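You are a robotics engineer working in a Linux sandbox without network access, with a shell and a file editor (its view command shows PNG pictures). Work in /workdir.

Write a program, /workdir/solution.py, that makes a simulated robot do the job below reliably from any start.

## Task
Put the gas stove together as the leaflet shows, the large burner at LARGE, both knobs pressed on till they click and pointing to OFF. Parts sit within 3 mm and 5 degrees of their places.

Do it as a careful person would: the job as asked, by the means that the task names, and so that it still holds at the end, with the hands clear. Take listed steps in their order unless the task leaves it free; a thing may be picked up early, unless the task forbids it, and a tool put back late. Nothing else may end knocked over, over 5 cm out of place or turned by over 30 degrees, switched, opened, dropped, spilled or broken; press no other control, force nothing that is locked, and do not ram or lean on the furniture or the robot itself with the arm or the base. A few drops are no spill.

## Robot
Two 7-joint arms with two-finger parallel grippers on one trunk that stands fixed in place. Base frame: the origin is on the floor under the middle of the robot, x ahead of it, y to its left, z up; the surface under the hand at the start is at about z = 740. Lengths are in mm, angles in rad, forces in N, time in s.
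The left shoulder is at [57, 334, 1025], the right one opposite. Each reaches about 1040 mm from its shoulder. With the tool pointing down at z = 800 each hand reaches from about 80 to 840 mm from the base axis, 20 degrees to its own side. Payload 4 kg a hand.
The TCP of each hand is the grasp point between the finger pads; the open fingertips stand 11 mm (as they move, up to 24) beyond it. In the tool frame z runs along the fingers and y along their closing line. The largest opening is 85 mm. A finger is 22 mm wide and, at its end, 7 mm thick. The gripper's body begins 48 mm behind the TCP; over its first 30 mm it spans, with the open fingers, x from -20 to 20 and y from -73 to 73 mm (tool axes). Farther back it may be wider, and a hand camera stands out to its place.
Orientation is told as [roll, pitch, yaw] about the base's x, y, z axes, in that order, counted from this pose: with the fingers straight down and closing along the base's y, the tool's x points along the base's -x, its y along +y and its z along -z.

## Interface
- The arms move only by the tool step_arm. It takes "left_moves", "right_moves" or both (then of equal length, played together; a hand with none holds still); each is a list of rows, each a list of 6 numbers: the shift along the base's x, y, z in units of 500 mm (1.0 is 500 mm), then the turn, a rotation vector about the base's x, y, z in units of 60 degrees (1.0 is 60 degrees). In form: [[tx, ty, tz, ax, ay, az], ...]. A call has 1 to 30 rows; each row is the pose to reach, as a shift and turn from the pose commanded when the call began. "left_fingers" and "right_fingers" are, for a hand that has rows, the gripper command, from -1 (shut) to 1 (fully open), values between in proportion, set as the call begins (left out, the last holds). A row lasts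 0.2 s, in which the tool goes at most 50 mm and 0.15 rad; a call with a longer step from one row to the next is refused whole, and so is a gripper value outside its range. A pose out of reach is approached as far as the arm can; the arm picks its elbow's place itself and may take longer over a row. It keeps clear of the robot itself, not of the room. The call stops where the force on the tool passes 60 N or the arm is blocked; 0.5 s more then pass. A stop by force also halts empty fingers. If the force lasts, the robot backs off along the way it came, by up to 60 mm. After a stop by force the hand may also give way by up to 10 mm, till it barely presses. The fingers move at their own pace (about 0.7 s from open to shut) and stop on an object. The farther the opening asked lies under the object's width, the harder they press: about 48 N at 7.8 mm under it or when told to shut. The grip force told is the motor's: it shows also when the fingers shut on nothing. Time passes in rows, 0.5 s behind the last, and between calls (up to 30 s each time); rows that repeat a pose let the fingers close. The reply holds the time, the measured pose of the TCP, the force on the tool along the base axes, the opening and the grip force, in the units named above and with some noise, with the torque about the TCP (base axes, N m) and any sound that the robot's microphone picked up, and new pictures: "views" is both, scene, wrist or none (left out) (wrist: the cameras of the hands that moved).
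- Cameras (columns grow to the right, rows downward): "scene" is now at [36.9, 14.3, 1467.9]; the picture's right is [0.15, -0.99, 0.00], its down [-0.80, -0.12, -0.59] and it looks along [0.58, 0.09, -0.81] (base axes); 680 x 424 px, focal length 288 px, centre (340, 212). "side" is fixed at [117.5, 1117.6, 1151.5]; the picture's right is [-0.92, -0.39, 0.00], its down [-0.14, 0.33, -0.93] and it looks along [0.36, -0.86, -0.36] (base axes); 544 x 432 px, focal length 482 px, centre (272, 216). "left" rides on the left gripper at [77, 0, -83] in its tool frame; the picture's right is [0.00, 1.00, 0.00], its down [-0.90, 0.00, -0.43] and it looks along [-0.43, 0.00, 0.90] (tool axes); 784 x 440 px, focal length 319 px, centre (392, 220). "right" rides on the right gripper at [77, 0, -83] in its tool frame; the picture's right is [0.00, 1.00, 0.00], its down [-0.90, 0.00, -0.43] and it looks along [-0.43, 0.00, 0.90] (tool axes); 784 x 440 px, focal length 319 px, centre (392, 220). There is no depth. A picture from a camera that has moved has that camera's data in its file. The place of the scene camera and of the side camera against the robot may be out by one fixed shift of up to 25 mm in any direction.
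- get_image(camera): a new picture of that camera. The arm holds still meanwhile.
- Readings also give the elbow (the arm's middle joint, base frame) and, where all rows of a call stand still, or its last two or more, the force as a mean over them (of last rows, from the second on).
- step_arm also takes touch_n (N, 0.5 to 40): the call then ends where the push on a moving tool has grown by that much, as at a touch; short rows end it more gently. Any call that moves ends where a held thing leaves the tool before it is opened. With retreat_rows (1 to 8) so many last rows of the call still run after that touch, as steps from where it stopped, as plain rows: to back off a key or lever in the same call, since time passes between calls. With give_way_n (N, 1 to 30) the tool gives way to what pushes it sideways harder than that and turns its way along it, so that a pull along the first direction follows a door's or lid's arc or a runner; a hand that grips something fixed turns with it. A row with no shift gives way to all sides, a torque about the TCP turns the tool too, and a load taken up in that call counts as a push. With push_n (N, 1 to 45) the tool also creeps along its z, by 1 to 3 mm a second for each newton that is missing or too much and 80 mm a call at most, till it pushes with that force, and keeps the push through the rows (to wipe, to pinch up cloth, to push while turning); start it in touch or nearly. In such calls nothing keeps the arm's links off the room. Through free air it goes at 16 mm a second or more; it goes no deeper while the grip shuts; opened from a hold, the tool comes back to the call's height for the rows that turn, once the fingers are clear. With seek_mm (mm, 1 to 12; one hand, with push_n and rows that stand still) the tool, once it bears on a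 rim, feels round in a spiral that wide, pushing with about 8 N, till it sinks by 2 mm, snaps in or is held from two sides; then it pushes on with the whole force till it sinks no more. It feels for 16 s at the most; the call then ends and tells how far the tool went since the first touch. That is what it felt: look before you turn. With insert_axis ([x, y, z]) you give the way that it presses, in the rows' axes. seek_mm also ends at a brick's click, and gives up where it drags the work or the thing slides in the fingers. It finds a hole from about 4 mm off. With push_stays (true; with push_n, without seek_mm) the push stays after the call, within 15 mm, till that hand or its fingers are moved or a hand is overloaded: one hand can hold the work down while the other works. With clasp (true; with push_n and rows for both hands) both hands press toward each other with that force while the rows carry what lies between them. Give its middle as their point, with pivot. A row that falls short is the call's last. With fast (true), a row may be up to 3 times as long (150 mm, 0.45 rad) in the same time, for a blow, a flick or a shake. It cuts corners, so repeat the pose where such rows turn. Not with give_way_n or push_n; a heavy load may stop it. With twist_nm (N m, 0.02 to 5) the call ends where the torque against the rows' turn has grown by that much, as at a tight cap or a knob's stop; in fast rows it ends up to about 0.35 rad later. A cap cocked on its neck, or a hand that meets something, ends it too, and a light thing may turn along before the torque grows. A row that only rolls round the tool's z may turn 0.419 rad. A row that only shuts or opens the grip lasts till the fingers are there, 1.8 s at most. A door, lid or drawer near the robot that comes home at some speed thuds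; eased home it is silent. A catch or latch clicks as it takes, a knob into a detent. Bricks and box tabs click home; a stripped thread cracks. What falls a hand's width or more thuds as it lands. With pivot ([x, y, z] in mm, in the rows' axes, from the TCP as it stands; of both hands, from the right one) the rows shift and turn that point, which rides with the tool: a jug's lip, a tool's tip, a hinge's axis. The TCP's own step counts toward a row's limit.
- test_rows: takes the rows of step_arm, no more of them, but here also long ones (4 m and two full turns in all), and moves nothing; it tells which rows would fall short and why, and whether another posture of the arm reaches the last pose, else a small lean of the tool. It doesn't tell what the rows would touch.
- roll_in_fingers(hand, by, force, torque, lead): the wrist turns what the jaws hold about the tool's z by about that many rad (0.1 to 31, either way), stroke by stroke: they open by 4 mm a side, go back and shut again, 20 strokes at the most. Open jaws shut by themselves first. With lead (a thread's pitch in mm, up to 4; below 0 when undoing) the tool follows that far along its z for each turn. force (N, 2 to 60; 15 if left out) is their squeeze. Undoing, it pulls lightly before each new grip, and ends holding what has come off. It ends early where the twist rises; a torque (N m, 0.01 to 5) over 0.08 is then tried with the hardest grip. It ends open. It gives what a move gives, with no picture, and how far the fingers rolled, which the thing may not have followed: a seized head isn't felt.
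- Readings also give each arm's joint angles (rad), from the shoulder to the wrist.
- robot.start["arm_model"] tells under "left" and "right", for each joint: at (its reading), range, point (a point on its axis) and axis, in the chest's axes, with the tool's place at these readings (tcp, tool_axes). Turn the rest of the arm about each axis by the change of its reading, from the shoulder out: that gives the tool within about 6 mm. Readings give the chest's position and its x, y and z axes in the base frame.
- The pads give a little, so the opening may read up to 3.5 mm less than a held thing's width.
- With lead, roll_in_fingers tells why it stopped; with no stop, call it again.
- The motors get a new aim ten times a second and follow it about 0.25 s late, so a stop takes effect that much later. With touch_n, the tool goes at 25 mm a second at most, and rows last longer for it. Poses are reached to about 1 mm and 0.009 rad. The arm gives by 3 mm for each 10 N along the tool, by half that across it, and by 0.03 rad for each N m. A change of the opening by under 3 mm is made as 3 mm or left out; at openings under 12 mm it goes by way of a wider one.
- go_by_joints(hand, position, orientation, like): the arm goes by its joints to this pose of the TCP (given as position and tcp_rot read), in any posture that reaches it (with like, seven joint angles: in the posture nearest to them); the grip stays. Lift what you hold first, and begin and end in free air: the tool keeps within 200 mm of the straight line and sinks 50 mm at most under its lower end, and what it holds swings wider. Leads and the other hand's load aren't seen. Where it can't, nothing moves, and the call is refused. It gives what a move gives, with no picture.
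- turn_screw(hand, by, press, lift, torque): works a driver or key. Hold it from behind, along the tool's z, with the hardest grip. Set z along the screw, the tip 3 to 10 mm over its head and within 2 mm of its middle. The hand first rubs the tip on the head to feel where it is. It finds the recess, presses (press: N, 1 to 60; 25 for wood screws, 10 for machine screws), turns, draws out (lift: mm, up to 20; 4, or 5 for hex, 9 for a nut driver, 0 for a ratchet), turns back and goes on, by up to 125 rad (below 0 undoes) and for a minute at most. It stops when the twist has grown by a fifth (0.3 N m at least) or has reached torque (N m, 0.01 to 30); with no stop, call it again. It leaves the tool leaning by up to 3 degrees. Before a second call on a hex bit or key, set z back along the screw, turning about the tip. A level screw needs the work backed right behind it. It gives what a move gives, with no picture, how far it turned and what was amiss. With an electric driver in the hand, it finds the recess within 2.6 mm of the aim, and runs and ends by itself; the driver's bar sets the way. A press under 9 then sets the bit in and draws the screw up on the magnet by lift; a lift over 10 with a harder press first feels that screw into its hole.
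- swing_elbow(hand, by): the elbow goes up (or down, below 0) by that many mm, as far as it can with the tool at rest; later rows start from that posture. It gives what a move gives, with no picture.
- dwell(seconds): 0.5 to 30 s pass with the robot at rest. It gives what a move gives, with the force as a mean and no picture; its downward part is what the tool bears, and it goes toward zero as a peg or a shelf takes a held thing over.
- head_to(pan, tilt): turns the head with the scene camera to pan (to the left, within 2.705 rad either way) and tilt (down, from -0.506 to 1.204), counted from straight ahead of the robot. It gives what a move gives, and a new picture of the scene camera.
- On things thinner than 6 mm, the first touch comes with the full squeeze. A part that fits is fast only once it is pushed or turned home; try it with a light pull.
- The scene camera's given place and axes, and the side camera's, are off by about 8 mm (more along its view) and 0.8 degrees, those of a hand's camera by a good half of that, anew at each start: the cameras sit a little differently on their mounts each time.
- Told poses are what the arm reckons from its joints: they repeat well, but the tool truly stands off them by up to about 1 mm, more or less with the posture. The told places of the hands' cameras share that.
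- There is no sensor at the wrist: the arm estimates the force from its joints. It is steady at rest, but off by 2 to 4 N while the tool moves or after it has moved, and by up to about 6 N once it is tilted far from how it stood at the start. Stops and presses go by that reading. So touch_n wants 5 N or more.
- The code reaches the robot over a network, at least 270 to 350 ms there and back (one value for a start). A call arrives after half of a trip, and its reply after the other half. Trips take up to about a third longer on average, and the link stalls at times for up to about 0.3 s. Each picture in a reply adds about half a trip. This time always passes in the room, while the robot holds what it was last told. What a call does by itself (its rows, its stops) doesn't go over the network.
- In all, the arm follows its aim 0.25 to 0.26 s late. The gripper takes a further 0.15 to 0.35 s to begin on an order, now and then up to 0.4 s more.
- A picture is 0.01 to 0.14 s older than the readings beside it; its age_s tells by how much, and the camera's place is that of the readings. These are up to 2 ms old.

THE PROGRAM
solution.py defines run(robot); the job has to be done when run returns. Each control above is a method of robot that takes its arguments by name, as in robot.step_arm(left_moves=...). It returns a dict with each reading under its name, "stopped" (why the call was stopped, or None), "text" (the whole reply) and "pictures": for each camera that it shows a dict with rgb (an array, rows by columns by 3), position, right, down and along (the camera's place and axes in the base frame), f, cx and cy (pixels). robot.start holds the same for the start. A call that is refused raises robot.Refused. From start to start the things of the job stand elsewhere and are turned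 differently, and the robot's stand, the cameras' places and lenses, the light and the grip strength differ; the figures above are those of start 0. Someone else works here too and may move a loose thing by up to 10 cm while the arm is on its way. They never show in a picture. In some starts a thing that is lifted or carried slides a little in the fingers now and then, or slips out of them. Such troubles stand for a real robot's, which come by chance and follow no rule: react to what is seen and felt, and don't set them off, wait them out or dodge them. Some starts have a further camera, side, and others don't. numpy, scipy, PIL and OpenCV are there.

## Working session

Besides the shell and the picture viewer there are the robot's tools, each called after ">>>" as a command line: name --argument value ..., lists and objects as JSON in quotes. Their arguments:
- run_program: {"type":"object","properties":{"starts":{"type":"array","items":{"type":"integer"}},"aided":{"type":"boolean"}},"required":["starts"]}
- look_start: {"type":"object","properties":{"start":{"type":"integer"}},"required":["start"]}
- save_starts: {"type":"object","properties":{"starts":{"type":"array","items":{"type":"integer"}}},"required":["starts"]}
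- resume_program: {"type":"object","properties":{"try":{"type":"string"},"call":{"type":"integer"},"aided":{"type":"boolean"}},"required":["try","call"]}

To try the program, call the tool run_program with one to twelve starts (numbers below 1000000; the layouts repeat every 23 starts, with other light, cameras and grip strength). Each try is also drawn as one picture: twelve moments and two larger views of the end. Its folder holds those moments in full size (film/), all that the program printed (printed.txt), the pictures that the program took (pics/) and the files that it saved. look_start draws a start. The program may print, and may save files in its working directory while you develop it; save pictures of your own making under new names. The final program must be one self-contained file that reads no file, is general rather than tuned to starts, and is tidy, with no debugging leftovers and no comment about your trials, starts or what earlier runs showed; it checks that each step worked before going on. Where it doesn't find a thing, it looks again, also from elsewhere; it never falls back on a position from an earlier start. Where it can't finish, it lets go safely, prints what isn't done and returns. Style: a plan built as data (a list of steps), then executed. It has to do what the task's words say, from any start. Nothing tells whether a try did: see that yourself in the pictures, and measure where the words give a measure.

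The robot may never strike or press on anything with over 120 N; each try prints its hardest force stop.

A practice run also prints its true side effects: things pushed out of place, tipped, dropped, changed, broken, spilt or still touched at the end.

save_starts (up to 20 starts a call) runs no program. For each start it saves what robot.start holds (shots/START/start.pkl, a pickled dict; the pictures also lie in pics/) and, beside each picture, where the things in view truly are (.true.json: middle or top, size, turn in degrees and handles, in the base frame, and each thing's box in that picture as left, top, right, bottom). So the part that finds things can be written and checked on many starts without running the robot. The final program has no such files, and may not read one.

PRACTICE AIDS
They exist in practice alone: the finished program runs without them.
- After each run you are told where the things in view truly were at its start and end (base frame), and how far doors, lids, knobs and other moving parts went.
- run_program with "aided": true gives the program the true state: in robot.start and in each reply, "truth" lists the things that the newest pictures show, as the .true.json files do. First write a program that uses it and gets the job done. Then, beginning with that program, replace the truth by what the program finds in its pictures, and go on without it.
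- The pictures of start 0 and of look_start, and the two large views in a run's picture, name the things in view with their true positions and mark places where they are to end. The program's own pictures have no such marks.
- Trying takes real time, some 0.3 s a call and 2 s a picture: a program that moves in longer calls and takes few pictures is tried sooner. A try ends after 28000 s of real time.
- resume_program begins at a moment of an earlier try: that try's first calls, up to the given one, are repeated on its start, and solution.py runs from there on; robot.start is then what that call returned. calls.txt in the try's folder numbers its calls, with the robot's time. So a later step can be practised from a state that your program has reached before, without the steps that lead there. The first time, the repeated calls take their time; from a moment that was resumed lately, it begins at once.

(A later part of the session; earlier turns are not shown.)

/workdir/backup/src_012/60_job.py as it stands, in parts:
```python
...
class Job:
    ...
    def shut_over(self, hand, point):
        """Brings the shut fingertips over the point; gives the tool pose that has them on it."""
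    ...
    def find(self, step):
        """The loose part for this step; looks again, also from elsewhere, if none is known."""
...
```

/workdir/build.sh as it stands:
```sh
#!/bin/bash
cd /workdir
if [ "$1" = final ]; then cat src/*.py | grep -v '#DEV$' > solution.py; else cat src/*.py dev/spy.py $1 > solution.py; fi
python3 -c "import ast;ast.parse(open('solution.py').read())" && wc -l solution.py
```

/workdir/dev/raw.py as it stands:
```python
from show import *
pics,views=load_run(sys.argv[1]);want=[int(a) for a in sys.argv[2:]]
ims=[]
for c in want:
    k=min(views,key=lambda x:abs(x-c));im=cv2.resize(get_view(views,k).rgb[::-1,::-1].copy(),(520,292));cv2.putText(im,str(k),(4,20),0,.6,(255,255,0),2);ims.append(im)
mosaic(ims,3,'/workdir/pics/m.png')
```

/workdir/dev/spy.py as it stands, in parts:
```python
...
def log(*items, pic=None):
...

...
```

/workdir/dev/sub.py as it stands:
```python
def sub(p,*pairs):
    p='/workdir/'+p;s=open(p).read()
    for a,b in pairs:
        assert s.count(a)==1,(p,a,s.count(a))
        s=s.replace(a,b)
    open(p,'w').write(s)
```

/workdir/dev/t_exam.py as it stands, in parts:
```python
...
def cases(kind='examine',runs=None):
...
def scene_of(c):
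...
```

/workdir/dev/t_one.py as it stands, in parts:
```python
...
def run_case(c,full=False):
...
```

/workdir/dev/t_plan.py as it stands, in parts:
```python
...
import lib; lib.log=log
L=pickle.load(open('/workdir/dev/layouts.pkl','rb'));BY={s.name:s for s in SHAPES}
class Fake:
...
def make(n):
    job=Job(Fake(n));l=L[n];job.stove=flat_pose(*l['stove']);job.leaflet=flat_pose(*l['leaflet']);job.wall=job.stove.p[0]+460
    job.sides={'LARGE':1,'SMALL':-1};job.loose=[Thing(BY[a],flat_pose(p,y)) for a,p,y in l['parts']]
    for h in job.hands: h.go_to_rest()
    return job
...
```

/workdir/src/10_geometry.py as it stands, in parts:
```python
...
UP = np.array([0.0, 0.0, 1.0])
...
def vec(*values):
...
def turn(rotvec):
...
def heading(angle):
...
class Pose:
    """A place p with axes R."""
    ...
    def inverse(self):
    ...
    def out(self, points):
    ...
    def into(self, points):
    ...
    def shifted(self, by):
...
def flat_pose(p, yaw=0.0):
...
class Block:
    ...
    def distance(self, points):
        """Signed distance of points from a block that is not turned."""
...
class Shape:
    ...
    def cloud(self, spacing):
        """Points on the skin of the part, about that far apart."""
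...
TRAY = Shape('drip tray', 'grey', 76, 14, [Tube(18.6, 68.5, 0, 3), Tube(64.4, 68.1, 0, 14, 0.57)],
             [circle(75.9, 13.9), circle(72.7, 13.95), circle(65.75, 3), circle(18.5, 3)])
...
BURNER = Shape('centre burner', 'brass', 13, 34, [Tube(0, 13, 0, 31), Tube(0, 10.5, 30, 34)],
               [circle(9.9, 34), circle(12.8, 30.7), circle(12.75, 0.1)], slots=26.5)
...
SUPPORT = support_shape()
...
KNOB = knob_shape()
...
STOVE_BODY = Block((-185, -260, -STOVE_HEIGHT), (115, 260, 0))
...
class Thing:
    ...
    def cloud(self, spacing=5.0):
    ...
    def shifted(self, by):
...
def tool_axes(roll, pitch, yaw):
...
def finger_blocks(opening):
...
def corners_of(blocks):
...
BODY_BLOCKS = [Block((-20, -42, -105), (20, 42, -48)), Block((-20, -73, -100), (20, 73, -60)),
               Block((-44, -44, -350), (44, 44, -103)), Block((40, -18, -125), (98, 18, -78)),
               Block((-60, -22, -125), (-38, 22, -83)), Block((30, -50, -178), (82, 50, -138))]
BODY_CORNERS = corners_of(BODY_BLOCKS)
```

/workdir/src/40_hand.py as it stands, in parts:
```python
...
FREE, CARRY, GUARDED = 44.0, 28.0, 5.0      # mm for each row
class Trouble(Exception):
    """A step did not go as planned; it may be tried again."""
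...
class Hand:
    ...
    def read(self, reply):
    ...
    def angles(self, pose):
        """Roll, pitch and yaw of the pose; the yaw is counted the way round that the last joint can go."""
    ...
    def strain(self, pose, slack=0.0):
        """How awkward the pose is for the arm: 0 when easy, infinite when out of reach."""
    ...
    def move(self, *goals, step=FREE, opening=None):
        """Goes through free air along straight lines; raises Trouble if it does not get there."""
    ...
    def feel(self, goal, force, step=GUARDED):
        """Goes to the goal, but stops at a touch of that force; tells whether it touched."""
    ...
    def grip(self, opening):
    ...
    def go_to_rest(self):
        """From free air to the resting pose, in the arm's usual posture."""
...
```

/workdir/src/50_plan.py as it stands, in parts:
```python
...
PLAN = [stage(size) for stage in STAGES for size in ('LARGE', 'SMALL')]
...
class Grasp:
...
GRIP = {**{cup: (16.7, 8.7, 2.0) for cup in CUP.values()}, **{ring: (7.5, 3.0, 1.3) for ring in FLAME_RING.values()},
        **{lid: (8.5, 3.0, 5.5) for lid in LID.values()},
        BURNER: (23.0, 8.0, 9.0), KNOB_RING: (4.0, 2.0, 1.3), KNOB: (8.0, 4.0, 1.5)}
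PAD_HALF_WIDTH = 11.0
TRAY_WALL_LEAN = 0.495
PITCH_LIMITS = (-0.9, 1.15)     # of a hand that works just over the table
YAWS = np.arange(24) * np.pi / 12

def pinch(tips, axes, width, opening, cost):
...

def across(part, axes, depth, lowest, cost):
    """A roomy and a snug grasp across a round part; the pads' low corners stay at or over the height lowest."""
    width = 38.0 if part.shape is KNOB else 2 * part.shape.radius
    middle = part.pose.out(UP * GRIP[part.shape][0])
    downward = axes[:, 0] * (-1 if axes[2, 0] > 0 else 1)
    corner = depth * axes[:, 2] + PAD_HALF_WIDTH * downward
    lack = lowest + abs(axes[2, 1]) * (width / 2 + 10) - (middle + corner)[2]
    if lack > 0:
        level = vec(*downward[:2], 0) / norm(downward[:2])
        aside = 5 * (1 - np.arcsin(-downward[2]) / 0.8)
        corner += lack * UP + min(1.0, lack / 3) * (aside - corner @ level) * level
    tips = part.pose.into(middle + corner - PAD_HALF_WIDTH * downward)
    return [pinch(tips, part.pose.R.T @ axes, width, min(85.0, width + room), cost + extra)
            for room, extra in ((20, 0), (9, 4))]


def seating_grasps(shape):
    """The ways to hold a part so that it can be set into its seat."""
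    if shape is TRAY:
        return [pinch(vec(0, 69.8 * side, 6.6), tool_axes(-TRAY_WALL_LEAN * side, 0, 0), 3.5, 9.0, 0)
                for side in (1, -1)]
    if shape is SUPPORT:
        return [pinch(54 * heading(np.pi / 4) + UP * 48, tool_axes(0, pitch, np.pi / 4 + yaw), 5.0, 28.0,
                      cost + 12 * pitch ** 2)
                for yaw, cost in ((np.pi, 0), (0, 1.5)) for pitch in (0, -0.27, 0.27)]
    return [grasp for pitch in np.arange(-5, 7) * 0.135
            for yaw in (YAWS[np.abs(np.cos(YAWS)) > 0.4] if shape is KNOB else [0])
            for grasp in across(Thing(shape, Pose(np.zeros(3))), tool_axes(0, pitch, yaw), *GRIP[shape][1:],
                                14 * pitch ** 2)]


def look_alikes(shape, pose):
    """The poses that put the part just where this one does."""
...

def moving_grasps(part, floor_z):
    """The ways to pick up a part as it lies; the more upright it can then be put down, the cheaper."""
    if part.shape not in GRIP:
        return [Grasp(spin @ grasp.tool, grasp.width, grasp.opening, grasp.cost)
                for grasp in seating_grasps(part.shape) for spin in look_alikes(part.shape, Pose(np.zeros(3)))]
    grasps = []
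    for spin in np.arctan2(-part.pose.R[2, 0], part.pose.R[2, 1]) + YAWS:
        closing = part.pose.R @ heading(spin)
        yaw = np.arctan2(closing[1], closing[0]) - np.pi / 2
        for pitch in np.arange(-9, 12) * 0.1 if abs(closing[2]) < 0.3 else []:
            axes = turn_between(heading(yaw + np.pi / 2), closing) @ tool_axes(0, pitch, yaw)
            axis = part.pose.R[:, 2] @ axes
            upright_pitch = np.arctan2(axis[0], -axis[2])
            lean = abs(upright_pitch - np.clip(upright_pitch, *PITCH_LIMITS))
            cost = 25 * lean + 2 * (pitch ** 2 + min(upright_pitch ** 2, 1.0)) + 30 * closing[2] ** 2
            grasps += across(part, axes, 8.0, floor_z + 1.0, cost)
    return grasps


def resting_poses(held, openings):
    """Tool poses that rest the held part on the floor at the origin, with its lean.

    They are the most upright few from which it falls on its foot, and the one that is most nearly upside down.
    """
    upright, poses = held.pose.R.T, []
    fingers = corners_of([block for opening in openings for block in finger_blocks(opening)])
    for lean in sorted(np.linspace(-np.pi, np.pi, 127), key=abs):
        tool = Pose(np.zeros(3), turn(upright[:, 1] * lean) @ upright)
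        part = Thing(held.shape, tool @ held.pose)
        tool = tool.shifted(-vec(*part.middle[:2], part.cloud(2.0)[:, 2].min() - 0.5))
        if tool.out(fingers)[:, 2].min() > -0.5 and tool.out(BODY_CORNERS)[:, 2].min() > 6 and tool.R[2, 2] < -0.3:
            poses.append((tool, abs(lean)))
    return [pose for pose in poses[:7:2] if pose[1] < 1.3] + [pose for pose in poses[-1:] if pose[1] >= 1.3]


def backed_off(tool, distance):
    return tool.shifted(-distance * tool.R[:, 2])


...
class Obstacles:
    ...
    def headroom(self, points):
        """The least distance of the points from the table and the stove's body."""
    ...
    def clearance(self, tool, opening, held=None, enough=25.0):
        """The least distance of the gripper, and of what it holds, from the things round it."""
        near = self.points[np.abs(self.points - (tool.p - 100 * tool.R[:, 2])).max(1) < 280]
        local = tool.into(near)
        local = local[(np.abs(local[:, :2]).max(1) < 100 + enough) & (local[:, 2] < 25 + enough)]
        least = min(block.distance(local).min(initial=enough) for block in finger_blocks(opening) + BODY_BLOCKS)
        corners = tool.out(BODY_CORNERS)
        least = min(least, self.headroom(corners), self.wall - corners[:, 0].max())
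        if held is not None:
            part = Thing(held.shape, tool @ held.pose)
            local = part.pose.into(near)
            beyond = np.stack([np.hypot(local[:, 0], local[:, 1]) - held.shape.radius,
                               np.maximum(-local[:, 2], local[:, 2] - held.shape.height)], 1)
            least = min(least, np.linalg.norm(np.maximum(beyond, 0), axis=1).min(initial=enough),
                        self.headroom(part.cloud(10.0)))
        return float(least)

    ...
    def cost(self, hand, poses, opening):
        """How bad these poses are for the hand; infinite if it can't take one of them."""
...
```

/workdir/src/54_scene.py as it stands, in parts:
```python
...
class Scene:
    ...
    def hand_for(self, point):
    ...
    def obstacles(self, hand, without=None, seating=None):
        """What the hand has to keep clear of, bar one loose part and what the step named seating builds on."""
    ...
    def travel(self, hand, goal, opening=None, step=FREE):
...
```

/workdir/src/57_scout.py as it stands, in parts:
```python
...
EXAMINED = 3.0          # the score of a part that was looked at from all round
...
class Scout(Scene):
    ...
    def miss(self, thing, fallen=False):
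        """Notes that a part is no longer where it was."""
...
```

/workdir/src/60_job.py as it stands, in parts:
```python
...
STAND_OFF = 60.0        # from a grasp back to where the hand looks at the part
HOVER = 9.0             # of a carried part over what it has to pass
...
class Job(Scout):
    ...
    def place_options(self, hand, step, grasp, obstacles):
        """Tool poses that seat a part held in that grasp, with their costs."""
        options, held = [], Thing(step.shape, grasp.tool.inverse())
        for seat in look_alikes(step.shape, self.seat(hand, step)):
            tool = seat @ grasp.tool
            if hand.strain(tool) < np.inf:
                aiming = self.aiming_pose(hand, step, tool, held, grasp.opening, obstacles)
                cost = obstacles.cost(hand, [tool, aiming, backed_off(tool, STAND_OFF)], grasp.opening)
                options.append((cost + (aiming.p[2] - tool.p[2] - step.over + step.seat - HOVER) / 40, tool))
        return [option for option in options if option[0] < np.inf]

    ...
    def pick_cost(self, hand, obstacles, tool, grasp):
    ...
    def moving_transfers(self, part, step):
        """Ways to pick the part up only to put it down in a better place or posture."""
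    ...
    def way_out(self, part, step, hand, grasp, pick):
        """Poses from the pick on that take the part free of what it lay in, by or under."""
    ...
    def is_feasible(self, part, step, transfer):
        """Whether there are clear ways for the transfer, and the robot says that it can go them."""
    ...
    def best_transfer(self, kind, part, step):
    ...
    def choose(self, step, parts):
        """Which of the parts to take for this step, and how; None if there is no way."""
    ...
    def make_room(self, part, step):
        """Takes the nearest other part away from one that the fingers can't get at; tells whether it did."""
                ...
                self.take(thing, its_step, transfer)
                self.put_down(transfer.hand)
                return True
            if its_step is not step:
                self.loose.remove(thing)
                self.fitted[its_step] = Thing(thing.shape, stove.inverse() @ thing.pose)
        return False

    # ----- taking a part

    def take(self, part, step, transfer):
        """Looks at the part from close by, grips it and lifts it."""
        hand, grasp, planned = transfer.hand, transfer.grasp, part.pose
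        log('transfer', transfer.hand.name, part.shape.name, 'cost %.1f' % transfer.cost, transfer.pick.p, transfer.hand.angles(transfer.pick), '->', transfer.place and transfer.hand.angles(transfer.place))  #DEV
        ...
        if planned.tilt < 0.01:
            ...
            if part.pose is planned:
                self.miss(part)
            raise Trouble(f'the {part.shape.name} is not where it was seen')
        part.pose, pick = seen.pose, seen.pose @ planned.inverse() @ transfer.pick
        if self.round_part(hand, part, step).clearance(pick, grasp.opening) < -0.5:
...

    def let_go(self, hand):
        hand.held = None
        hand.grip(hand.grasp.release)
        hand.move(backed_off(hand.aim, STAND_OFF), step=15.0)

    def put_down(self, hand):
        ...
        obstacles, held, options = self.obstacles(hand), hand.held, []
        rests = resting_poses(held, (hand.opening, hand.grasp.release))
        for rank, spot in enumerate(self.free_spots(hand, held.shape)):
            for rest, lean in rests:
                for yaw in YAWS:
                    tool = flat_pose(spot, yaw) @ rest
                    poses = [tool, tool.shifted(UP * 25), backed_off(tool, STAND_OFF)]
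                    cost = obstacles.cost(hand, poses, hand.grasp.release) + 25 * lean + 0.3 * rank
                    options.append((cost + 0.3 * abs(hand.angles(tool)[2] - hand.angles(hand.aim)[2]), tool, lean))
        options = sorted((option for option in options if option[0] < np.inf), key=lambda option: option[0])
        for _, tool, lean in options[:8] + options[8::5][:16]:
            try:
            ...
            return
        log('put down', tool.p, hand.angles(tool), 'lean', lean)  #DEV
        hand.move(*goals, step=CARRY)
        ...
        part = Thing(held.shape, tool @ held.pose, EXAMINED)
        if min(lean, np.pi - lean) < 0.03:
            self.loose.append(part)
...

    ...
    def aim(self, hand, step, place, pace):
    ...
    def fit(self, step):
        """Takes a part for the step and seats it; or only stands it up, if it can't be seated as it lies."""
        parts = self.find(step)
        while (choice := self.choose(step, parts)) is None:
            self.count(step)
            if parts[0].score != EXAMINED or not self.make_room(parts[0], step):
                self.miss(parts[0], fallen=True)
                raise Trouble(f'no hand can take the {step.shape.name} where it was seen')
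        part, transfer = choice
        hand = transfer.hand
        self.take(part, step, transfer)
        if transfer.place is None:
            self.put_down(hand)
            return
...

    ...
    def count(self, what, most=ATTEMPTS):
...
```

```bash
cd /workdir; for s in 2 9; do grep -n "examine\|INJ\|truth\|no route" runs/018_start$s/log.txt | tail -22 | cut -c1-170 | uniq -f2 -c | head -14; done; echo; awk '/===== the knob ring at LARGE/{f=1} f' runs/018_start17/log.txt | grep -v travel | cut -c1-190 | head -24
```

```text
      1 409:[422 1154s]    truth [(488.0, 565.0, 778.0, 177)]
      1 413:[428 1171s] examine pan support [488.58 581.68 739.64] [488.57 565.47 775.72] tilt 177.17 0.91
      1 414:[428 1171s]    truth [(488.0, 565.0, 778.0, 177)]
     19 415:[428 1171s]   no route
      1 144:[189 454s]    truth [(350.0, -459.0, 757.0, 0)]
      1 148:[196 474s] examine small burner cup [ 350.48 -459.75  739.94] [ 350.19 -459.75  756.46] tilt 0.19 0.91
      1 149:[196 474s]    truth [(350.0, -459.0, 757.0, 0)]
      1 166:[220 525s] INJECTED DROP 2 2 [664.6 222.4 842.4] tumble
      1 171:[229 545s]    truth [(612.0, 167.0, 753.0, 90)]
      1 175:[237 567s] examine centre burner [619.33 168.63 739.64] [612.03 166.18 751.04] tilt 90.28 0.68
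      1 176:[237 567s]    truth [(612.0, 167.0, 753.0, 90)]
      1 193:[257 618s]    truth [(474.0, 90.0, 849.0, 0), (612.0, 167.0, 753.0, 90)]
      1 197:[264 636s] examine centre burner [616.03 166.18 739.64] [612.22 166.13 751.66] tilt 90.29 0.82
      1 198:[264 636s]    truth [(612.0, 167.0, 753.0, 90)]
      1 203:[269 653s]    truth [(474.0, 90.0, 849.0, 0), (612.0, 167.0, 753.0, 90)]
      1 207:[276 672s] examine centre burner [616.22 166.13 739.64] [611.84 166.07 751.62] tilt 90.07 0.79
      1 208:[276 672s]    truth [(612.0, 167.0, 753.0, 90)]
      1 213:[281 689s]    truth [(474.0, 90.0, 849.0, 0), (612.0, 167.0, 753.0, 90)]

[538 1361s] ===== the knob ring at LARGE
[541 1368s] transfer left knob ring cost 2.3 [843.68 305.59 764.33] [-0.   -0.27  0.26] -> [ 0.   -0.27  2.88]
[543 1374s] before grasp [ 0.31 -0.11 -0.51] -0.00 0.97
[546 1380s] grip -0.40 [-0.1  -0.48  0.58] [1.4 0.7 1. ]
[549 1391s] INJECTED DROP 39 39 [288.9  72.8 874.6] 
[550 1393s]    > step_arm heard: thud
[552 1397s] TROUBLE the knob ring slipped out of the fingers
[554 1401s] ===== the knob ring at LARGE
[604 1529s]    truth [(787.0, -380.0, 744.0, 0)]
[620 1572s]    truth [(787.0, -380.0, 744.0, 0)]
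[636 1618s]    truth [(787.0, -380.0, 744.0, 0)]
[641 1634s]    truth [(787.0, -380.0, 744.0, 0)]
[642 1634s] transfer right knob ring cost 1.1 [ 785.69 -380.38  763.96] [-0.    0.13 -2.88] -> [ 0.    0.14 -2.88]
[644 1641s] before grasp [ 0.63 -0.36  0.35] -0.00 0.82
[647 1647s] grip -0.40 [ 0.68 -0.07  0.19] [ 1.  -0.8  2.1]
[649 1650s]    > step_arm heard: thud | stopped in row 6 (right hand): the held thing left the tool; the commanded pose is now the measured one
[649 1650s] TROUBLE the knob ring slipped out of the fingers
[651 1654s] ===== the knob ring at LARGE
[665 1695s] examine knob ring [ 757.38 -348.04  740.04] [ 757.8  -346.06  743.27] tilt 0.17 0.92
[741 1894s] transfer right knob ring cost 1.2 [ 757.12 -346.73  763.96] [ 0.    0.14 -2.37] -> [ 0.    0.14 -2.62]
[743 1899s] before grasp [0.5  0.2  0.11] -0.00 0.86
[746 1905s] grip -0.80 [ 0.48  0.13 -0.67] [ 1.6 -0.8  1.5]
[750 1916s] held level [ 0.18 -0.09 -1.32] 0.84 free [-0.32 -0.12 -0.74] [ 0.16 -1.15  0.01] 0.88
[750 1916s] guide spindle [0.45 0.33 0.  ] [0.45 0.33 0.  ] 0.87
```

```bash
cd /workdir; grep -n "INJ" runs/018_start2/log.txt | tail -1; grep -h "INJ" runs/01[78]*/log.txt | wc -l; grep -h "examine.*tilt" runs/01[78]*/log.txt | awk '{s=$NF; t=$(NF-1); if (s>0.42) {n=$4" "$5; b=(t<3?"up":t>172?"down":(t>60&&t<120)?"side":"cocked"); c[n" "b]++}} END{for(k in c) print k, c[k]}' | sort | column -c 160; python3 dev/raw.py 18.9 229 237 235; cp pics/m.png pics/m9.png; python3 dev/raw.py 18.2 422 426 428; python3 -c "
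import cv2,numpy as np
cv2.imwrite('/workdir/pics/m.png',np.vstack([cv2.imread('/workdir/pics/m9.png'),cv2.imread('/workdir/pics/m.png')]))"
```

```text
247:[341 789s] INJECTED DROP 9 17 [488.5 349.  981.3] 
82bash: column: command not found
```

View /workdir/pics/m.png

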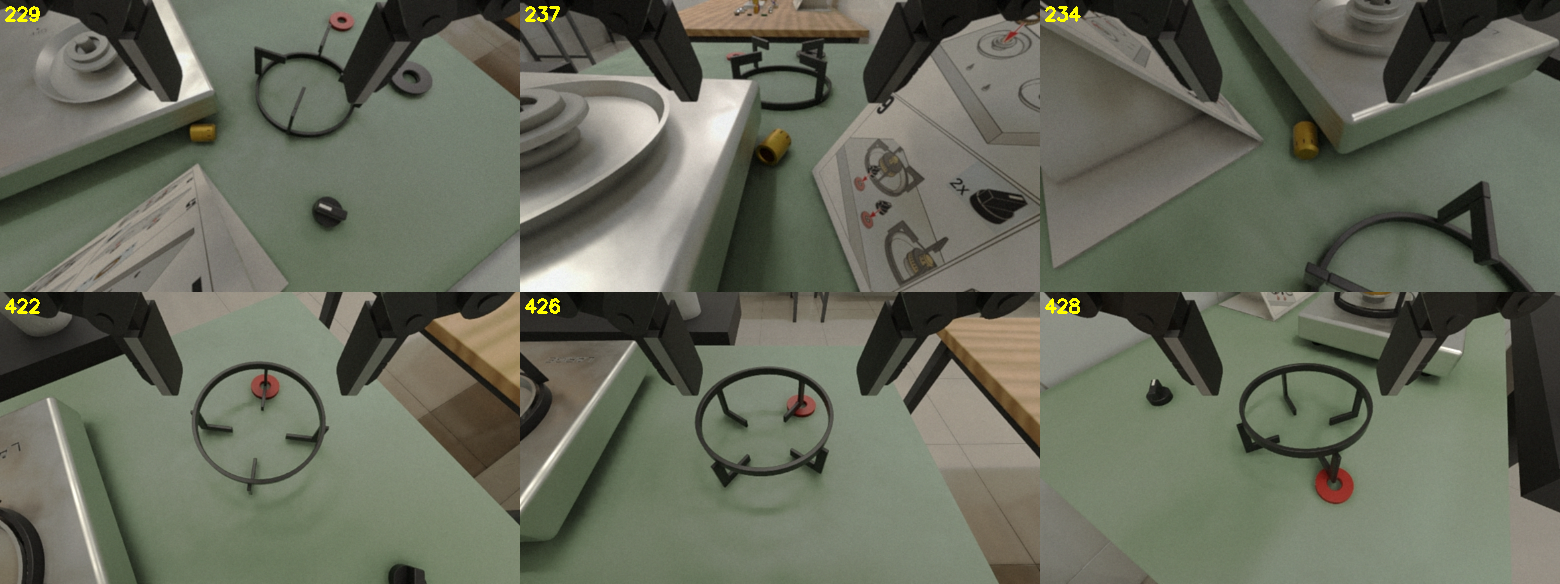

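```bash
cd /workdir; cat > /tmp/e.py <<'E'
import sys; sys.path.insert(0,'/workdir/dev')
from sub import sub
sub('src/10_geometry.py',
("""BODY_CORNERS = corners_of(BODY_BLOCKS)
""",'''BODY_CORNERS = corners_of(BODY_BLOCKS)


def gap_to_gripper(points, opening, enough):
    return min(block.distance(points).min(initial=enough) for block in finger_blocks(opening) + BODY_BLOCKS)
'''))
sub('src/50_plan.py',
('''def across(part, axes, depth, lowest, cost):
    """A roomy and a snug grasp across a round part; the pads' low corners stay at or over the height lowest."""
    width = 38.0 if part.shape is KNOB else 2 * part.shape.radius
    middle = part.pose.out(UP * GRIP[part.shape][0])
''','''def diameter(shape):
    return 38.0 if shape is KNOB else 2 * shape.radius


def across(pose, middle, width, axes, depth, lowest, cost):
    """A roomy and a snug grasp round middle of a part at that pose; the pads' corners stay over the height lowest."""
'''),
("""    tips = part.pose.into(middle + corner - PAD_HALF_WIDTH * downward)
    return [pinch(tips, part.pose.R.T @ axes,""","""    tips = pose.into(middle + corner - PAD_HALF_WIDTH * downward)
    return [pinch(tips, pose.R.T @ axes,"""),
("""    return [grasp for pitch in np.arange(-5, 7) * 0.135
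            for yaw in (YAWS[np.abs(np.cos(YAWS)) > 0.4] if shape is KNOB else [0])
            for grasp in across(Thing(shape, Pose(np.zeros(3))), tool_axes(0, pitch, yaw), *GRIP[shape][1:],
                                14 * pitch ** 2)]
""","""    height, depth, lowest = GRIP[shape]
    return [grasp for pitch in np.arange(-5, 7) * 0.135
            for yaw in (YAWS[np.abs(np.cos(YAWS)) > 0.4] if shape is KNOB else [0])
            for grasp in across(Pose(np.zeros(3)), UP * height, diameter(shape), tool_axes(0, pitch, yaw), depth,
                                lowest, 14 * pitch ** 2)]
"""),
('''def moving_grasps(part, floor_z):
    """The ways to pick up a part as it lies; the more upright it can then be put down, the cheaper."""
    if part.shape not in GRIP:
        return [Grasp(spin @ grasp.tool, grasp.width, grasp.opening, grasp.cost)
                for grasp in seating_grasps(part.shape) for spin in look_alikes(part.shape, Pose(np.zeros(3)))]
    grasps = []
    for spin in np.arctan2(-part.pose.R[2, 0], part.pose.R[2, 1]) + YAWS:
        closing = part.pose.R @ heading(spin)
        yaw''','''def squeezes(part):
    """Where the pads can meet a part: the point between them and their closing line in its frame, width and cost."""
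    shape = part.shape
    if shape is SUPPORT:
        return [(80.2 * heading(yaw) + 5.3 * UP, side * heading(yaw), 5.3, 0) for yaw in YAWS[::6] for side in (1, -1)]
    lines = [heading(spin) for spin in np.arctan2(-part.pose.R[2, 0], part.pose.R[2, 1]) + YAWS]
    found = [(UP * GRIP[shape][0], closing, diameter(shape), 0) for closing in lines]
    if shape is BURNER and abs(part.pose.R[2, 2]) < 0.3:     # it may have rolled against something
        found += [(UP * z, side * lines[0], diameter(shape), 60) for z in (2, 32) for side in (1, -1)]
        found += [(UP * 17 + off * lines[0], side * UP, shape.height, 70) for off in (-6, 6) for side in (1, -1)]
    return found


def moving_grasps(part, floor_z):
    """The ways to pick up a part as it lies; the more upright it can then be put down, the cheaper."""
    if part.shape is TRAY or part.shape is SUPPORT and part.pose.tilt < 1.2:
        return [Grasp(spin @ grasp.tool, grasp.width, grasp.opening, grasp.cost)
                for grasp in seating_grasps(part.shape) for spin in look_alikes(part.shape, Pose(np.zeros(3)))]
    grasps = []
    for middle, closing, width, extra in squeezes(part):
        middle, closing = part.pose.out(middle), part.pose.R @ closing
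        yaw'''),
("""            cost = 25 * lean + 2 * (pitch ** 2 + min(upright_pitch ** 2, 1.0)) + 30 * closing[2] ** 2
            grasps += across(part, axes, 8.0, floor_z + 1.0, cost)
    return grasps
""","""            cost = extra + 25 * lean + 2 * (pitch ** 2 + min(upright_pitch ** 2, 1.0)) + 30 * closing[2] ** 2
            grasps += across(part.pose, middle, width, axes, 8.0, floor_z + 1.0, cost)
    return [grasp for grasp in grasps if part.shape is not SUPPORT
            or gap_to_gripper(grasp.tool.into(SUPPORT.cloud(2.0)), grasp.opening, 9.0) > 2]
"""),
('''def resting_poses(held, openings):
    """Tool poses that rest the held part on the floor at the origin, with its lean.

    They are the most upright few from which it falls on its foot, and the one that is most nearly upside down.
    """
    upright, poses = held.pose.R.T, []
    fingers = corners_of([block for opening in openings for block in finger_blocks(opening)])
    for lean in sorted(np.linspace(-np.pi, np.pi, 127), key=abs):
        tool = Pose(np.zeros(3), turn(upright[:, 1] * lean) @ upright)
        part = Thing(held.shape, tool @ held.pose)
        tool = tool.shifted(-vec(*part.middle[:2], part.cloud(2.0)[:, 2].min() - 0.5))
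        if tool.out(fingers)[:, 2].min() > -0.5 and tool.out(BODY_CORNERS)[:, 2].min() > 6 and tool.R[2, 2] < -0.3:
            poses.append((tool, abs(lean)))
    return [pose for pose in poses[:7:2] if pose[1] < 1.3] + [pose for pose in poses[-1:] if pose[1] >= 1.3]
''','''def resting_poses(held, axes, openings):
    """Tool poses that rest the held part on the floor at the origin, with their costs.

    They are the most upright few from which it falls on its foot, one in which it lies overturned to be taken
    anew, and one with the tool's axes as they are.
    """
    def resting(R):
        part = Thing(held.shape, Pose(np.zeros(3), R) @ held.pose)
        return Pose(-vec(*part.middle[:2], part.cloud(2.0)[:, 2].min() - 0.5), R)

    upright, poses = held.pose.R.T, []
    fingers = corners_of([block for opening in openings for block in finger_blocks(opening)])
    for lean in sorted(np.linspace(-np.pi, np.pi, 127), key=abs):
        tool = resting(turn(upright[:, 1] * lean) @ upright)
        if tool.out(fingers)[:, 2].min() > -0.5 and tool.out(BODY_CORNERS)[:, 2].min() > 6 and tool.R[2, 2] < -0.3:
            poses.append((tool, abs(lean)))
    most, overturned = (0.6, SUPPORT_ON_ITS_SIDE) if held.shape is SUPPORT else (1.3, np.pi)
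    poses = ([pose for pose in poses[:7:2] if pose[1] < most]
             + sorted((pose for pose in poses if pose[1] >= most), key=lambda pose: abs(pose[1] - overturned))[:1])
    return [(tool, 25 * lean) for tool, lean in poses if abs(tool.R[2, 1]) < 0.5] + [(resting(axes), 100.0)]
'''),
("""TRAY_WALL_LEAN = 0.495
""","""TRAY_WALL_LEAN = 0.495
SUPPORT_ON_ITS_SIDE = 1.9       # its tilt as it rests on its ring and two arms
"""),
("""        least = min(block.distance(local).min(initial=enough) for block in finger_blocks(opening) + BODY_BLOCKS)
        corners = tool.out(BODY_CORNERS)
        least = min(least, self.headroom(corners), self.wall - corners[:, 0].max())
""","""        corners = tool.out(BODY_CORNERS)
        least = min(gap_to_gripper(local, opening, enough), self.headroom(corners), self.wall - corners[:, 0].max())
"""))
sub('src/60_job.py',
("resting_poses(held, (hand.opening","resting_poses(held, hand.tool.R, (hand.opening"),
("for rest, lean in rests:","for rest, rest_cost in rests:"),
("+ 25 * lean + 0.3 * rank","+ rest_cost + 0.3 * rank"),
("hand.angles(hand.aim)[2]), tool, lean))","hand.angles(hand.aim)[2]), tool))"),
("for _, tool, lean in options","for _, tool in options"),
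("hand.angles(tool), 'lean', lean)  #DEV","hand.angles(tool), 'lean', (tool @ held.pose).tilt)  #DEV"),
("if min(lean, np.pi - lean) < 0.03:","if abs(part.pose.R[2, 2]) > 0.9995:"),
("""                options.append((cost + (aiming.p[2] - tool.p[2] - step.over + step.seat - HOVER) / 40, tool))
""","""                rise = aiming.p[2] - tool.p[2] - step.over + step.seat - HOVER
                over_the_edge = STOVE_BODY.low[0] + 20 - hand.stove.into((aiming @ held.pose).p)[0]
                options.append((cost + rise / 40 + max(0.0, over_the_edge) / 10, tool))
"""))
sub('dev/t_plan.py',("    for h in job.hands: h.go_to_rest()","    for h in job.hands: h.go_to_rest();h.stove=job.stove"))
E
python3 /tmp/e.py; cat > /tmp/c.py <<'E'
import sys; sys.path.insert(0,'/workdir/dev')
from t_one import *
Hand.can_reach=lambda s,g:True
def jump(self,*goals,**k): self.aim=self.tool=goals[-1]
Hand.move=jump;Hand.go_to_rest=lambda self:jump(self,self.rest)
import lib; lib.log=lambda *a,**k:None
for rid,k in (('18.9',-1),('18.2',-1)):
    c=cases(runs=[rid])[k];r,views,t,known,dt=run_case(c);job,hand,shape,_=scene_of(c)
    for h in job.hands: h.go_to_rest()
    step=next(s for s in PLAN if s not in job.fitted)
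    variants=[r]
    if shape is BURNER:
        st=job.stove
        variants+=[Thing(shape,st@Pose(vec(115+13.5,y,-57),turn(vec(np.pi/2,0,0))),EXAMINED) for y in (100,200)]
        variants+=[Thing(shape,st@Pose(vec(0,260+13.5,-57),turn(vec(0,np.pi/2,0))),EXAMINED),Thing(shape,st@Pose(vec(0,260.5,-57),turn(vec(-np.pi/2,0,0))),EXAMINED)]
    else:
        u=Thing(shape,Pose(r.pose.p,turn(vec(0,1.9,0))),EXAMINED);variants+=[u.shifted(UP*(740-u.cloud(2.0)[:,2].min()))]
    keep=list(job.loose)
    for r in variants:
        job.loose=keep+[r];t0=time.time()
        tr=job.best_transfer(job.moving_transfers,r,step)
        if tr is None: print(rid,'none');continue
        rests=resting_poses(Thing(shape,tr.grasp.tool.inverse()),tr.pick.R,(tr.grasp.width,tr.grasp.release))
        print(rid,tr.hand.name,'cost %.0f width %.0f'%(tr.cost,tr.grasp.width),tr.hand.angles(tr.pick),[round(c/25,2) for _,c in rests],len(job.way_out(r,step,tr.hand,tr.grasp,tr.pick)),'%.0fs'%(time.time()-t0))
E
python3 /tmp/c.py
```

```text
18.9 none
18.9 left cost 74 width 34 [-0.    0.2  -0.07] [4.0] 2 2s
18.9 left cost 74 width 34 [-0.    0.2  -0.07] [4.0] 2 2s
18.9 left cost 75 width 34 [0.  0.2 1.5] [4.0] 2 2s
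18.9 left cost 5 width 26 [ 0.   -0.4   4.64] [np.float64(0.0), np.float64(0.1), np.float64(0.2), np.float64(0.3), np.float64(1.99), 4.0] 2 2s
18.2 left cost 32 width 5 [ 0.05 -0.9   1.66] [np.float64(1.89), 4.0] 1 3s
18.2 left cost 31 width 5 [0.   0.4  3.14] [np.float64(1.89), 4.0] 1 1s
```

```bash
cd /workdir; cat >> /tmp/c.py <<'E'
g=moving_grasps(r,740)
ob=job.obstacles(hand,r)
rows=[]
for x in sorted(g,key=lambda g:g.cost)[:200:8]:
    p=r.pose@x.tool;rows.append('%.0f %s %s %.1f'%(x.cost,hand.angles(p).round(1),x.opening,job.pick_cost(hand,ob,p,x)))
print('\n'.join(rows[:10]))
c=cases(runs=['18.9'])[-1];r,views,t,known,dt=run_case(c);job,hand,shape,_=scene_of(c)
print(job.stove.into(r.middle),job.stove.R.T@r.pose.R[:,2],job.leaflet.into(r.middle))
job.loose.append(r);ob=job.obstacles(hand,r)
res=[]
for x in moving_grasps(r,740):
    p=r.pose@x.tool
    res.append((min(ob.clearance(q,x.opening) for q in (p,backed_off(p,25),backed_off(p,60),p.shifted(UP*20))),hand.strain(p),x.cost,x.width,hand.angles(p).round(1),ob.headroom(p.out(corners_of(finger_blocks(x.width))))))
for x in sorted(res,key=lambda r:-r[0])[:8]: print(x)
E
python3 /tmp/c.py | tail -19
```

```text
18.9 left cost 5 width 26 [ 0.   -0.4   4.64] [np.float64(0.0), np.float64(0.1), np.float64(0.2), np.float64(0.3), np.float64(1.99), 4.0] 2 2s
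18.2 left cost 32 width 5 [ 0.05 -0.9   1.66] [np.float64(1.89), 4.0] 1 3s
18.2 left cost 31 width 5 [0.   0.4  3.14] [np.float64(1.89), 4.0] 1 1s
31 [0.  0.4 3.1] 25.3 31.3
37 [ 0.  -0.4  0. ] 25.3 inf
40 [0.  0.6 3.1] 14.3 40.7
43 [0.  0.7 3.1] 14.3 43.4
46 [0.  0.8 3.1] 14.3 46.5
49 [0.  0.9 3.1] 14.3 49.6
52 [0.  1.  3.1] 14.3 52.6
[131.6  222.58 -58.13] [ 0.43  0.9  -0.  ] [-30.81 243.53  11.57]
(-5.096027561519271, inf, np.float64(74.99090523331259), 34, array([-0. ,  0.4, -0.5]), np.float64(-6.395930940023165))
(-5.437086749727484, inf, np.float64(70.99090523331259), 34, array([-0. ,  0.4, -0.5]), np.float64(-6.395930940023165))
(-6.1252834420577695, 0.0, np.float64(64.51019745763259), 26, array([-0. ,  0.6,  1.1]), np.float64(-6.183991154092354))
(-6.638594781507784, 0.0, np.float64(68.51019745763259), 26, array([-0. ,  0.6,  1.1]), np.float64(-6.183991154092354))
(-6.698142462828812, np.float64(1.0193235009297823), np.float64(8.52309332052656), 26, array([0.3, 0.7, 1.3]), np.float64(-7.609574609911036))
(-6.839581742671092, 0.0, np.float64(4.4928341581419495), 26, array([-0.4,  0.8,  0.8]), np.float64(-10.54022753913874))
(-7.0358040578535235, inf, np.float64(82.95706487183128), 26, array([0. , 0.4, 4.2]), np.float64(-34.80699478867313))
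(-7.0358040578535235, inf, np.float64(86.95706487183128), 26, array([0. , 0.4, 4.2]), np.float64(-34.80699478867313))
```

```bash
cd /workdir; cat > /tmp/e.py <<'E'
import sys,re; sys.path.insert(0,'/workdir/dev')
from sub import sub
s=open('/workdir/src/50_plan.py').read()
old=open('/workdir/backup/src_018/50_plan.py').read()
cut=lambda t,a,b:t[t.index(a):t.index(b)]
sub('src/50_plan.py',
(cut(s,'def resting_poses','def backed_off'),cut(old,'def resting_poses','def backed_off')),
("SUPPORT_ON_ITS_SIDE = 1.9       # its tilt as it rests on its ring and two arms\n",""),
(cut(s,'def squeezes','def moving_grasps'),'''def squeezes(part):
    """Where the pads can meet a part, in its frame: the point between them, their closing line and the width."""
    if part.shape is SUPPORT:
        return [(80.2 * heading(yaw) + 5.3 * UP, side * heading(yaw), 5.3) for yaw in YAWS[::6] for side in (1, -1)]
    level = np.arctan2(-part.pose.R[2, 0], part.pose.R[2, 1])
    return [(UP * GRIP[part.shape][0], heading(level + yaw), diameter(part.shape)) for yaw in YAWS]


'''),
("for middle, closing, width, extra in","for middle, closing, width in"),
("cost = extra + 25","cost = 25"))
sub('src/60_job.py',
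("resting_poses(held, hand.tool.R, (hand.opening","resting_poses(held, (hand.opening"),
("for rest, rest_cost in rests:","for rest, lean in rests:"),
("+ rest_cost + 0.3 * rank","+ 25 * lean + 0.3 * rank"),
("""    def let_go(self, hand):
        hand.held = None
        hand.grip(hand.grasp.release)
        hand.move(backed_off(hand.aim, STAND_OFF), step=15.0)
""","""    def let_go(self, hand, retreat=STAND_OFF):
        hand.held = None
        hand.grip(hand.grasp.release)
        hand.move(backed_off(hand.aim, retreat), step=15.0)
"""),
("""hand.grasp.release))
        for rank,""","""hand.grasp.release))
        retreat = max(STAND_OFF, 1.4 * held.shape.radius)
        for rank,"""),
("poses = [tool, tool.shifted(UP * 25), backed_off(tool, STAND_OFF)]","poses = [tool, tool.shifted(UP * 25), backed_off(tool, retreat)]"),
("""            self.miss(part)
        self.let_go(hand)
""","""            self.miss(part)
        self.let_go(hand, retreat)
"""),
("""    # ----- taking a part
""",'''    def draw_out(self, part):
        """Sets the shut fingertips on a part that they can't get round, and draws it toward where there is room."""
        hand, cloud = self.hand_for(part.middle), part.cloud(2.0)
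        others, top = self.obstacles(hand, part).points, cloud[cloud[:, 2] > cloud[:, 2].max() - 1.5]
        away = max(map(heading, YAWS), key=lambda way: cdist([part.middle + 25 * way], others).min())
        pose = self.shut_over(hand, top[cdist([part.middle + 0.8 * part.shape.radius * away], top).argmin()] + 4 * away)
        self.miss(part, fallen=True)
        print(f'Drawing the {part.shape.name} out.')
        if hand.feel(pose.shifted(-6 * UP), 6.0, step=3.0):
            log('draw', hand.tool.p - pose.p, hand.force, away)  #DEV
            hand.move(hand.aim.shifted(16 * away), step=3.0)
            log('drawn', hand.tool.p - pose.p, hand.force)  #DEV
        hand.move(hand.aim.shifted(30 * UP), step=10.0)

    # ----- taking a part
'''),
("""        parts = self.find(step)
        while (choice := self.choose(step, parts)) is None:
            self.count(step)
            if parts[0].score != EXAMINED or not self.make_room(parts[0], step):
                self.miss(parts[0], fallen=True)
                raise Trouble(f'no hand can take the {step.shape.name} where it was seen')
        part, transfer = choice
""","""        parts = self.find(step)
        while (choice := self.choose(step, parts)) is None:
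            if parts[0].score != EXAMINED:
                self.miss(parts[0], fallen=True)
                raise Trouble(f'no hand can take the {step.shape.name} where it was seen')
            if not self.make_room(parts[0], step):
                self.draw_out(parts[0])
                return
            self.count(step)
        part, transfer = choice
"""),
('''"""Takes a part for the step and seats it; or only stands it up, if it can't be seated as it lies."""''',
 '''"""Takes a part for the step and seats it; or only shifts it, if it can't be seated as it lies."""'''))
E
python3 /tmp/e.py; sed -i '/^g=moving_grasps/,$d; s/,tr.pick.R,(tr/,(tr/; s/round(c\/25,2)/round(float(c),2)/' /tmp/c.py; python3 /tmp/c.py
```

```text
18.9 none
18.9 none
18.9 none
18.9 none
18.9 left cost 5 width 26 [ 0.   -0.4   4.64] [0.0, 0.1, 0.2, 0.3, 1.99] 2 1s
18.2 left cost 32 width 5 [ 0.05 -0.9   1.66] [1.05, 1.15, 1.25, 3.14] 1 3s
18.2 left cost 31 width 5 [0.   0.4  3.14] [1.05, 1.15, 1.25, 3.14] 1 1s
```

```bash
cd /workdir; cat > dev/stage.py <<'E'


# ---- staged awkward landings (development only)
_fit, _STAGED = Job.fit, set()


def _lay(job, step, lean, spot, along=None):
    part = job.find(step)[0]
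    ts = sorted(job.moving_transfers(part, step), key=lambda t: t.cost - 30 * abs(t.hand.angles(t.pick)[1]) * (lean > 0))
    for t in ts[:60]:
        hand, held = t.hand, Thing(part.shape, t.grasp.tool.inverse())
        obstacles, options = job.obstacles(hand, part), []
        for sign in (1, -1):
            R = turn(held.pose.R.T[:, 1] * lean * sign) @ held.pose.R.T
            p = Thing(part.shape, Pose(np.zeros(3), R) @ held.pose)
            tool = Pose(-vec(*p.middle[:2], p.cloud(2.0)[:, 2].min() - 0.5), R)
            if R[2, 2] < -0.25 and tool.out(corners_of(finger_blocks(t.grasp.width)))[:, 2].min() > -4:
                for yaw in YAWS + job.stove.yaw:
                    T = flat_pose(spot(hand), yaw) @ tool
                    if along is None or abs((T @ held.pose).R[:, 2] @ along) > 0.97:
                        options.append((obstacles.cost(hand, [T, T.shifted(UP * 25), backed_off(T, 100)], t.grasp.release), T))
        options = sorted((o for o in options if o[0] < np.inf), key=lambda o: o[0])
        if options and job.is_feasible(part, step, t):
            T = options[0][1]
            job.take(part, step, t)
            job.travel(hand, T.shifted(UP * 25), step=CARRY)
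            hand.feel(T, 8.0, step=3.0)
            job.miss(Thing(part.shape, T @ held.pose), fallen=True)
            job.let_go(hand, 100 if part.shape is SUPPORT else 60)
            log('STAGED', part.shape.name, (T @ held.pose).p)
            return hand
    log('could not stage', step)


def _to_wall(job, step, lean, x, gap):
    r = step.shape.radius
    side = job.sides[step.label]
    spot = lambda hand: job.stove.out(vec(x, side * (260 + r + 36), -70))
    hand = _lay(job, step, lean, spot, job.stove.R[:, 0] if lean else None)
    if hand:
        pose = job.shut_over(hand, job.stove.out(vec(x, side * (260 + 2 * r + 65), -67)))
        hand.move(pose, step=10.0)
        hand.feel(pose.shifted(-side * job.stove.R[:, 1] * (65 - 10 - gap)), 6.0, step=2.0)
        hand.move(hand.aim.shifted(side * job.stove.R[:, 1] * 15), step=5.0)
        hand.move(hand.aim.shifted(UP * 100), step=15.0)


def _staged_fit(self, step):
    i = PLAN.index(step)
    if i not in _STAGED:
        _STAGED.add(i)
        if i in (4, 5):
            _to_wall(self, step, np.pi / 2, -130, 0)
        if i in (8, 9):
            _to_wall(self, step, 0.0, -130, -12)
        if i in (12, 13):
            _to_wall(self, step, 0.0, -130, -6)
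        if i in (10, 11):
            _lay(self, step, 1.52, lambda hand: self.stove.out(vec(-90, hand.side * 470, -70)))
    return _fit(self, step)


Job.fit = _staged_fit
E
./build.sh dev/stage.py
```

```text
2512 solution.py
```

>>> run_program --starts '[9,2]' --aided true

```text
start 9: the program ran to its end; ended at 1654 s after 533 calls; force stops 0; side effects: stove support small on the floor; picture: runs/019_start9/film.png
truly, at the start (base frame, mm): gas stove middle [447.0, -44.0, 785.0], turned -94.0 degrees; drip tray middle [393.0, 338.0, 747.0], turned -83.0 degrees; large burner cup middle [267.0, 480.0, 757.0], turned 83.0 degrees; large flame ring middle [619.0, -677.0, 747.0], turned 158.0 degrees; centre burner middle [664.0, 221.0, 757.0], turned 88.0 degrees; pan support middle [621.0, 344.0, 773.0], turned 83.0 degrees; large burner lid middle [688.0, 515.0, 745.0], turned -105.0 degrees; knob ring middle [517.0, 503.0, 744.0], turned 58.0 degrees; drip tray middle [341.0, -428.0, 747.0], turned -73.0 degrees; small burner cup middle [306.0, -579.0, 757.0], turned 104.0 degrees; small flame ring middle [354.0, 474.0, 747.0], turned -92.0 degrees; centre burner middle [611.0, -369.0, 757.0], turned 125.0 degrees; pan support middle [539.0, -486.0, 773.0], turned -90.0 degrees; small burner lid middle [400.0, -676.0, 745.0], turned 111.0 degrees; knob ring middle [728.0, -429.0, 744.0], turned 54.0 degrees; stove knob middle [795.0, 260.0, 754.0], turned 128.0 degrees
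truly, at the end (base frame, mm): gas stove middle [447.0, -44.0, 785.0], turned -94.0 degrees; drip tray middle [475.0, 89.0, 817.0], turned -84.0 degrees; large burner cup middle [474.0, 90.0, 830.0], turned 78.0 degrees; large flame ring middle [475.0, 90.0, 839.0], turned 154.0 degrees; centre burner middle [474.0, 89.0, 849.0], turned 85.0 degrees; pan support middle [475.0, 89.0, 843.0], turned 86.0 degrees; large burner lid middle [475.0, 90.0, 846.0], turned -42.0 degrees; knob ring middle [517.0, 503.0, 744.0], turned 58.0 degrees; drip tray middle [457.0, -180.0, 817.0], turned -75.0 degrees; small burner cup middle [456.0, -180.0, 830.0], turned 100.0 degrees; small flame ring middle [457.0, -180.0, 839.0], turned -97.0 degrees; centre burner middle [457.0, -180.0, 849.0], turned 121.0 degrees; pan support middle [192.0, -579.0, 33.0], turned 169.0 degrees; small burner lid middle [457.0, -180.0, 846.0], turned 159.0 degrees; knob ring middle [728.0, -429.0, 744.0], turned 54.0 degrees; stove knob middle [795.0, 260.0, 754.0], turned 128.0 degrees
Drawing the pan support out.
At the pan support at SMALL: the pan support is not where it was seen.
Stopped: no pan support was found.
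Not done: the pan support at SMALL, the knob ring at LARGE, the knob ring at SMALL, the knob at LARGE, the knob at SMALL.

start 2: the program ran to its end; ended at 2820 s after 739 calls; force stops 0; side effects: stove support large is still touched; picture: runs/019_start2/film.png
truly, at the start (base frame, mm): gas stove middle [498.0, 94.0, 785.0], turned -89.0 degrees; drip tray middle [328.0, 486.0, 747.0], turned -88.0 degrees; large burner cup middle [521.0, 626.0, 757.0], turned -23.0 degrees; large flame ring middle [421.0, -428.0, 747.0], turned 53.0 degrees; centre burner middle [781.0, 432.0, 757.0], turned -126.0 degrees; pan support middle [531.0, 467.0, 773.0], turned -88.0 degrees; large burner lid middle [622.0, 621.0, 745.0], turned 0.0 degrees; knob ring middle [428.0, 616.0, 744.0], turned 36.0 degrees; drip tray middle [332.0, -278.0, 747.0], turned -93.0 degrees; small burner cup middle [330.0, -530.0, 757.0], turned -10.0 degrees; small flame ring middle [673.0, 434.0, 747.0], turned -137.0 degrees; centre burner middle [707.0, -223.0, 757.0], turned 30.0 degrees; pan support middle [545.0, -278.0, 773.0], turned -90.0 degrees; small burner lid middle [577.0, -443.0, 745.0], turned 102.0 degrees; knob ring middle [714.0, -304.0, 744.0], turned -112.0 degrees; stove knob middle [740.0, 621.0, 754.0], turned -135.0 degrees
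truly, at the end (base frame, mm): gas stove middle [498.0, 94.0, 785.0], turned -89.0 degrees; drip tray middle [512.0, 230.0, 817.0], turned -84.0 degrees; large burner cup middle [512.0, 229.0, 830.0], turned -20.0 degrees; large flame ring middle [512.0, 229.0, 839.0], turned 9.0 degrees; centre burner middle [511.0, 229.0, 849.0], turned -124.0 degrees; pan support middle [345.0, 507.0, 1029.0], turned -110.0 degrees; large burner lid middle [512.0, 229.0, 846.0], turned 19.0 degrees; knob ring middle [556.0, 514.0, 744.0], turned 35.0 degrees; drip tray middle [519.0, -40.0, 817.0], turned -89.0 degrees; small burner cup middle [519.0, -41.0, 830.0], turned -9.0 degrees; small flame ring middle [519.0, -41.0, 839.0], turned -136.0 degrees; centre burner middle [518.0, -41.0, 849.0], turned 31.0 degrees; pan support middle [510.0, 231.0, 843.0], turned 3.0 degrees; small burner lid middle [519.0, -40.0, 846.0], turned 64.0 degrees; knob ring middle [714.0, -304.0, 744.0], turned -112.0 degrees; stove knob middle [740.0, 621.0, 754.0], turned -135.0 degrees
Drawing the pan support out.
Moving the knob ring to get at the pan support.
Stopped: no pan support was found.
Not done: the pan support at SMALL, the knob ring at LARGE, the knob ring at SMALL, the knob at LARGE, the knob at SMALL.
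```

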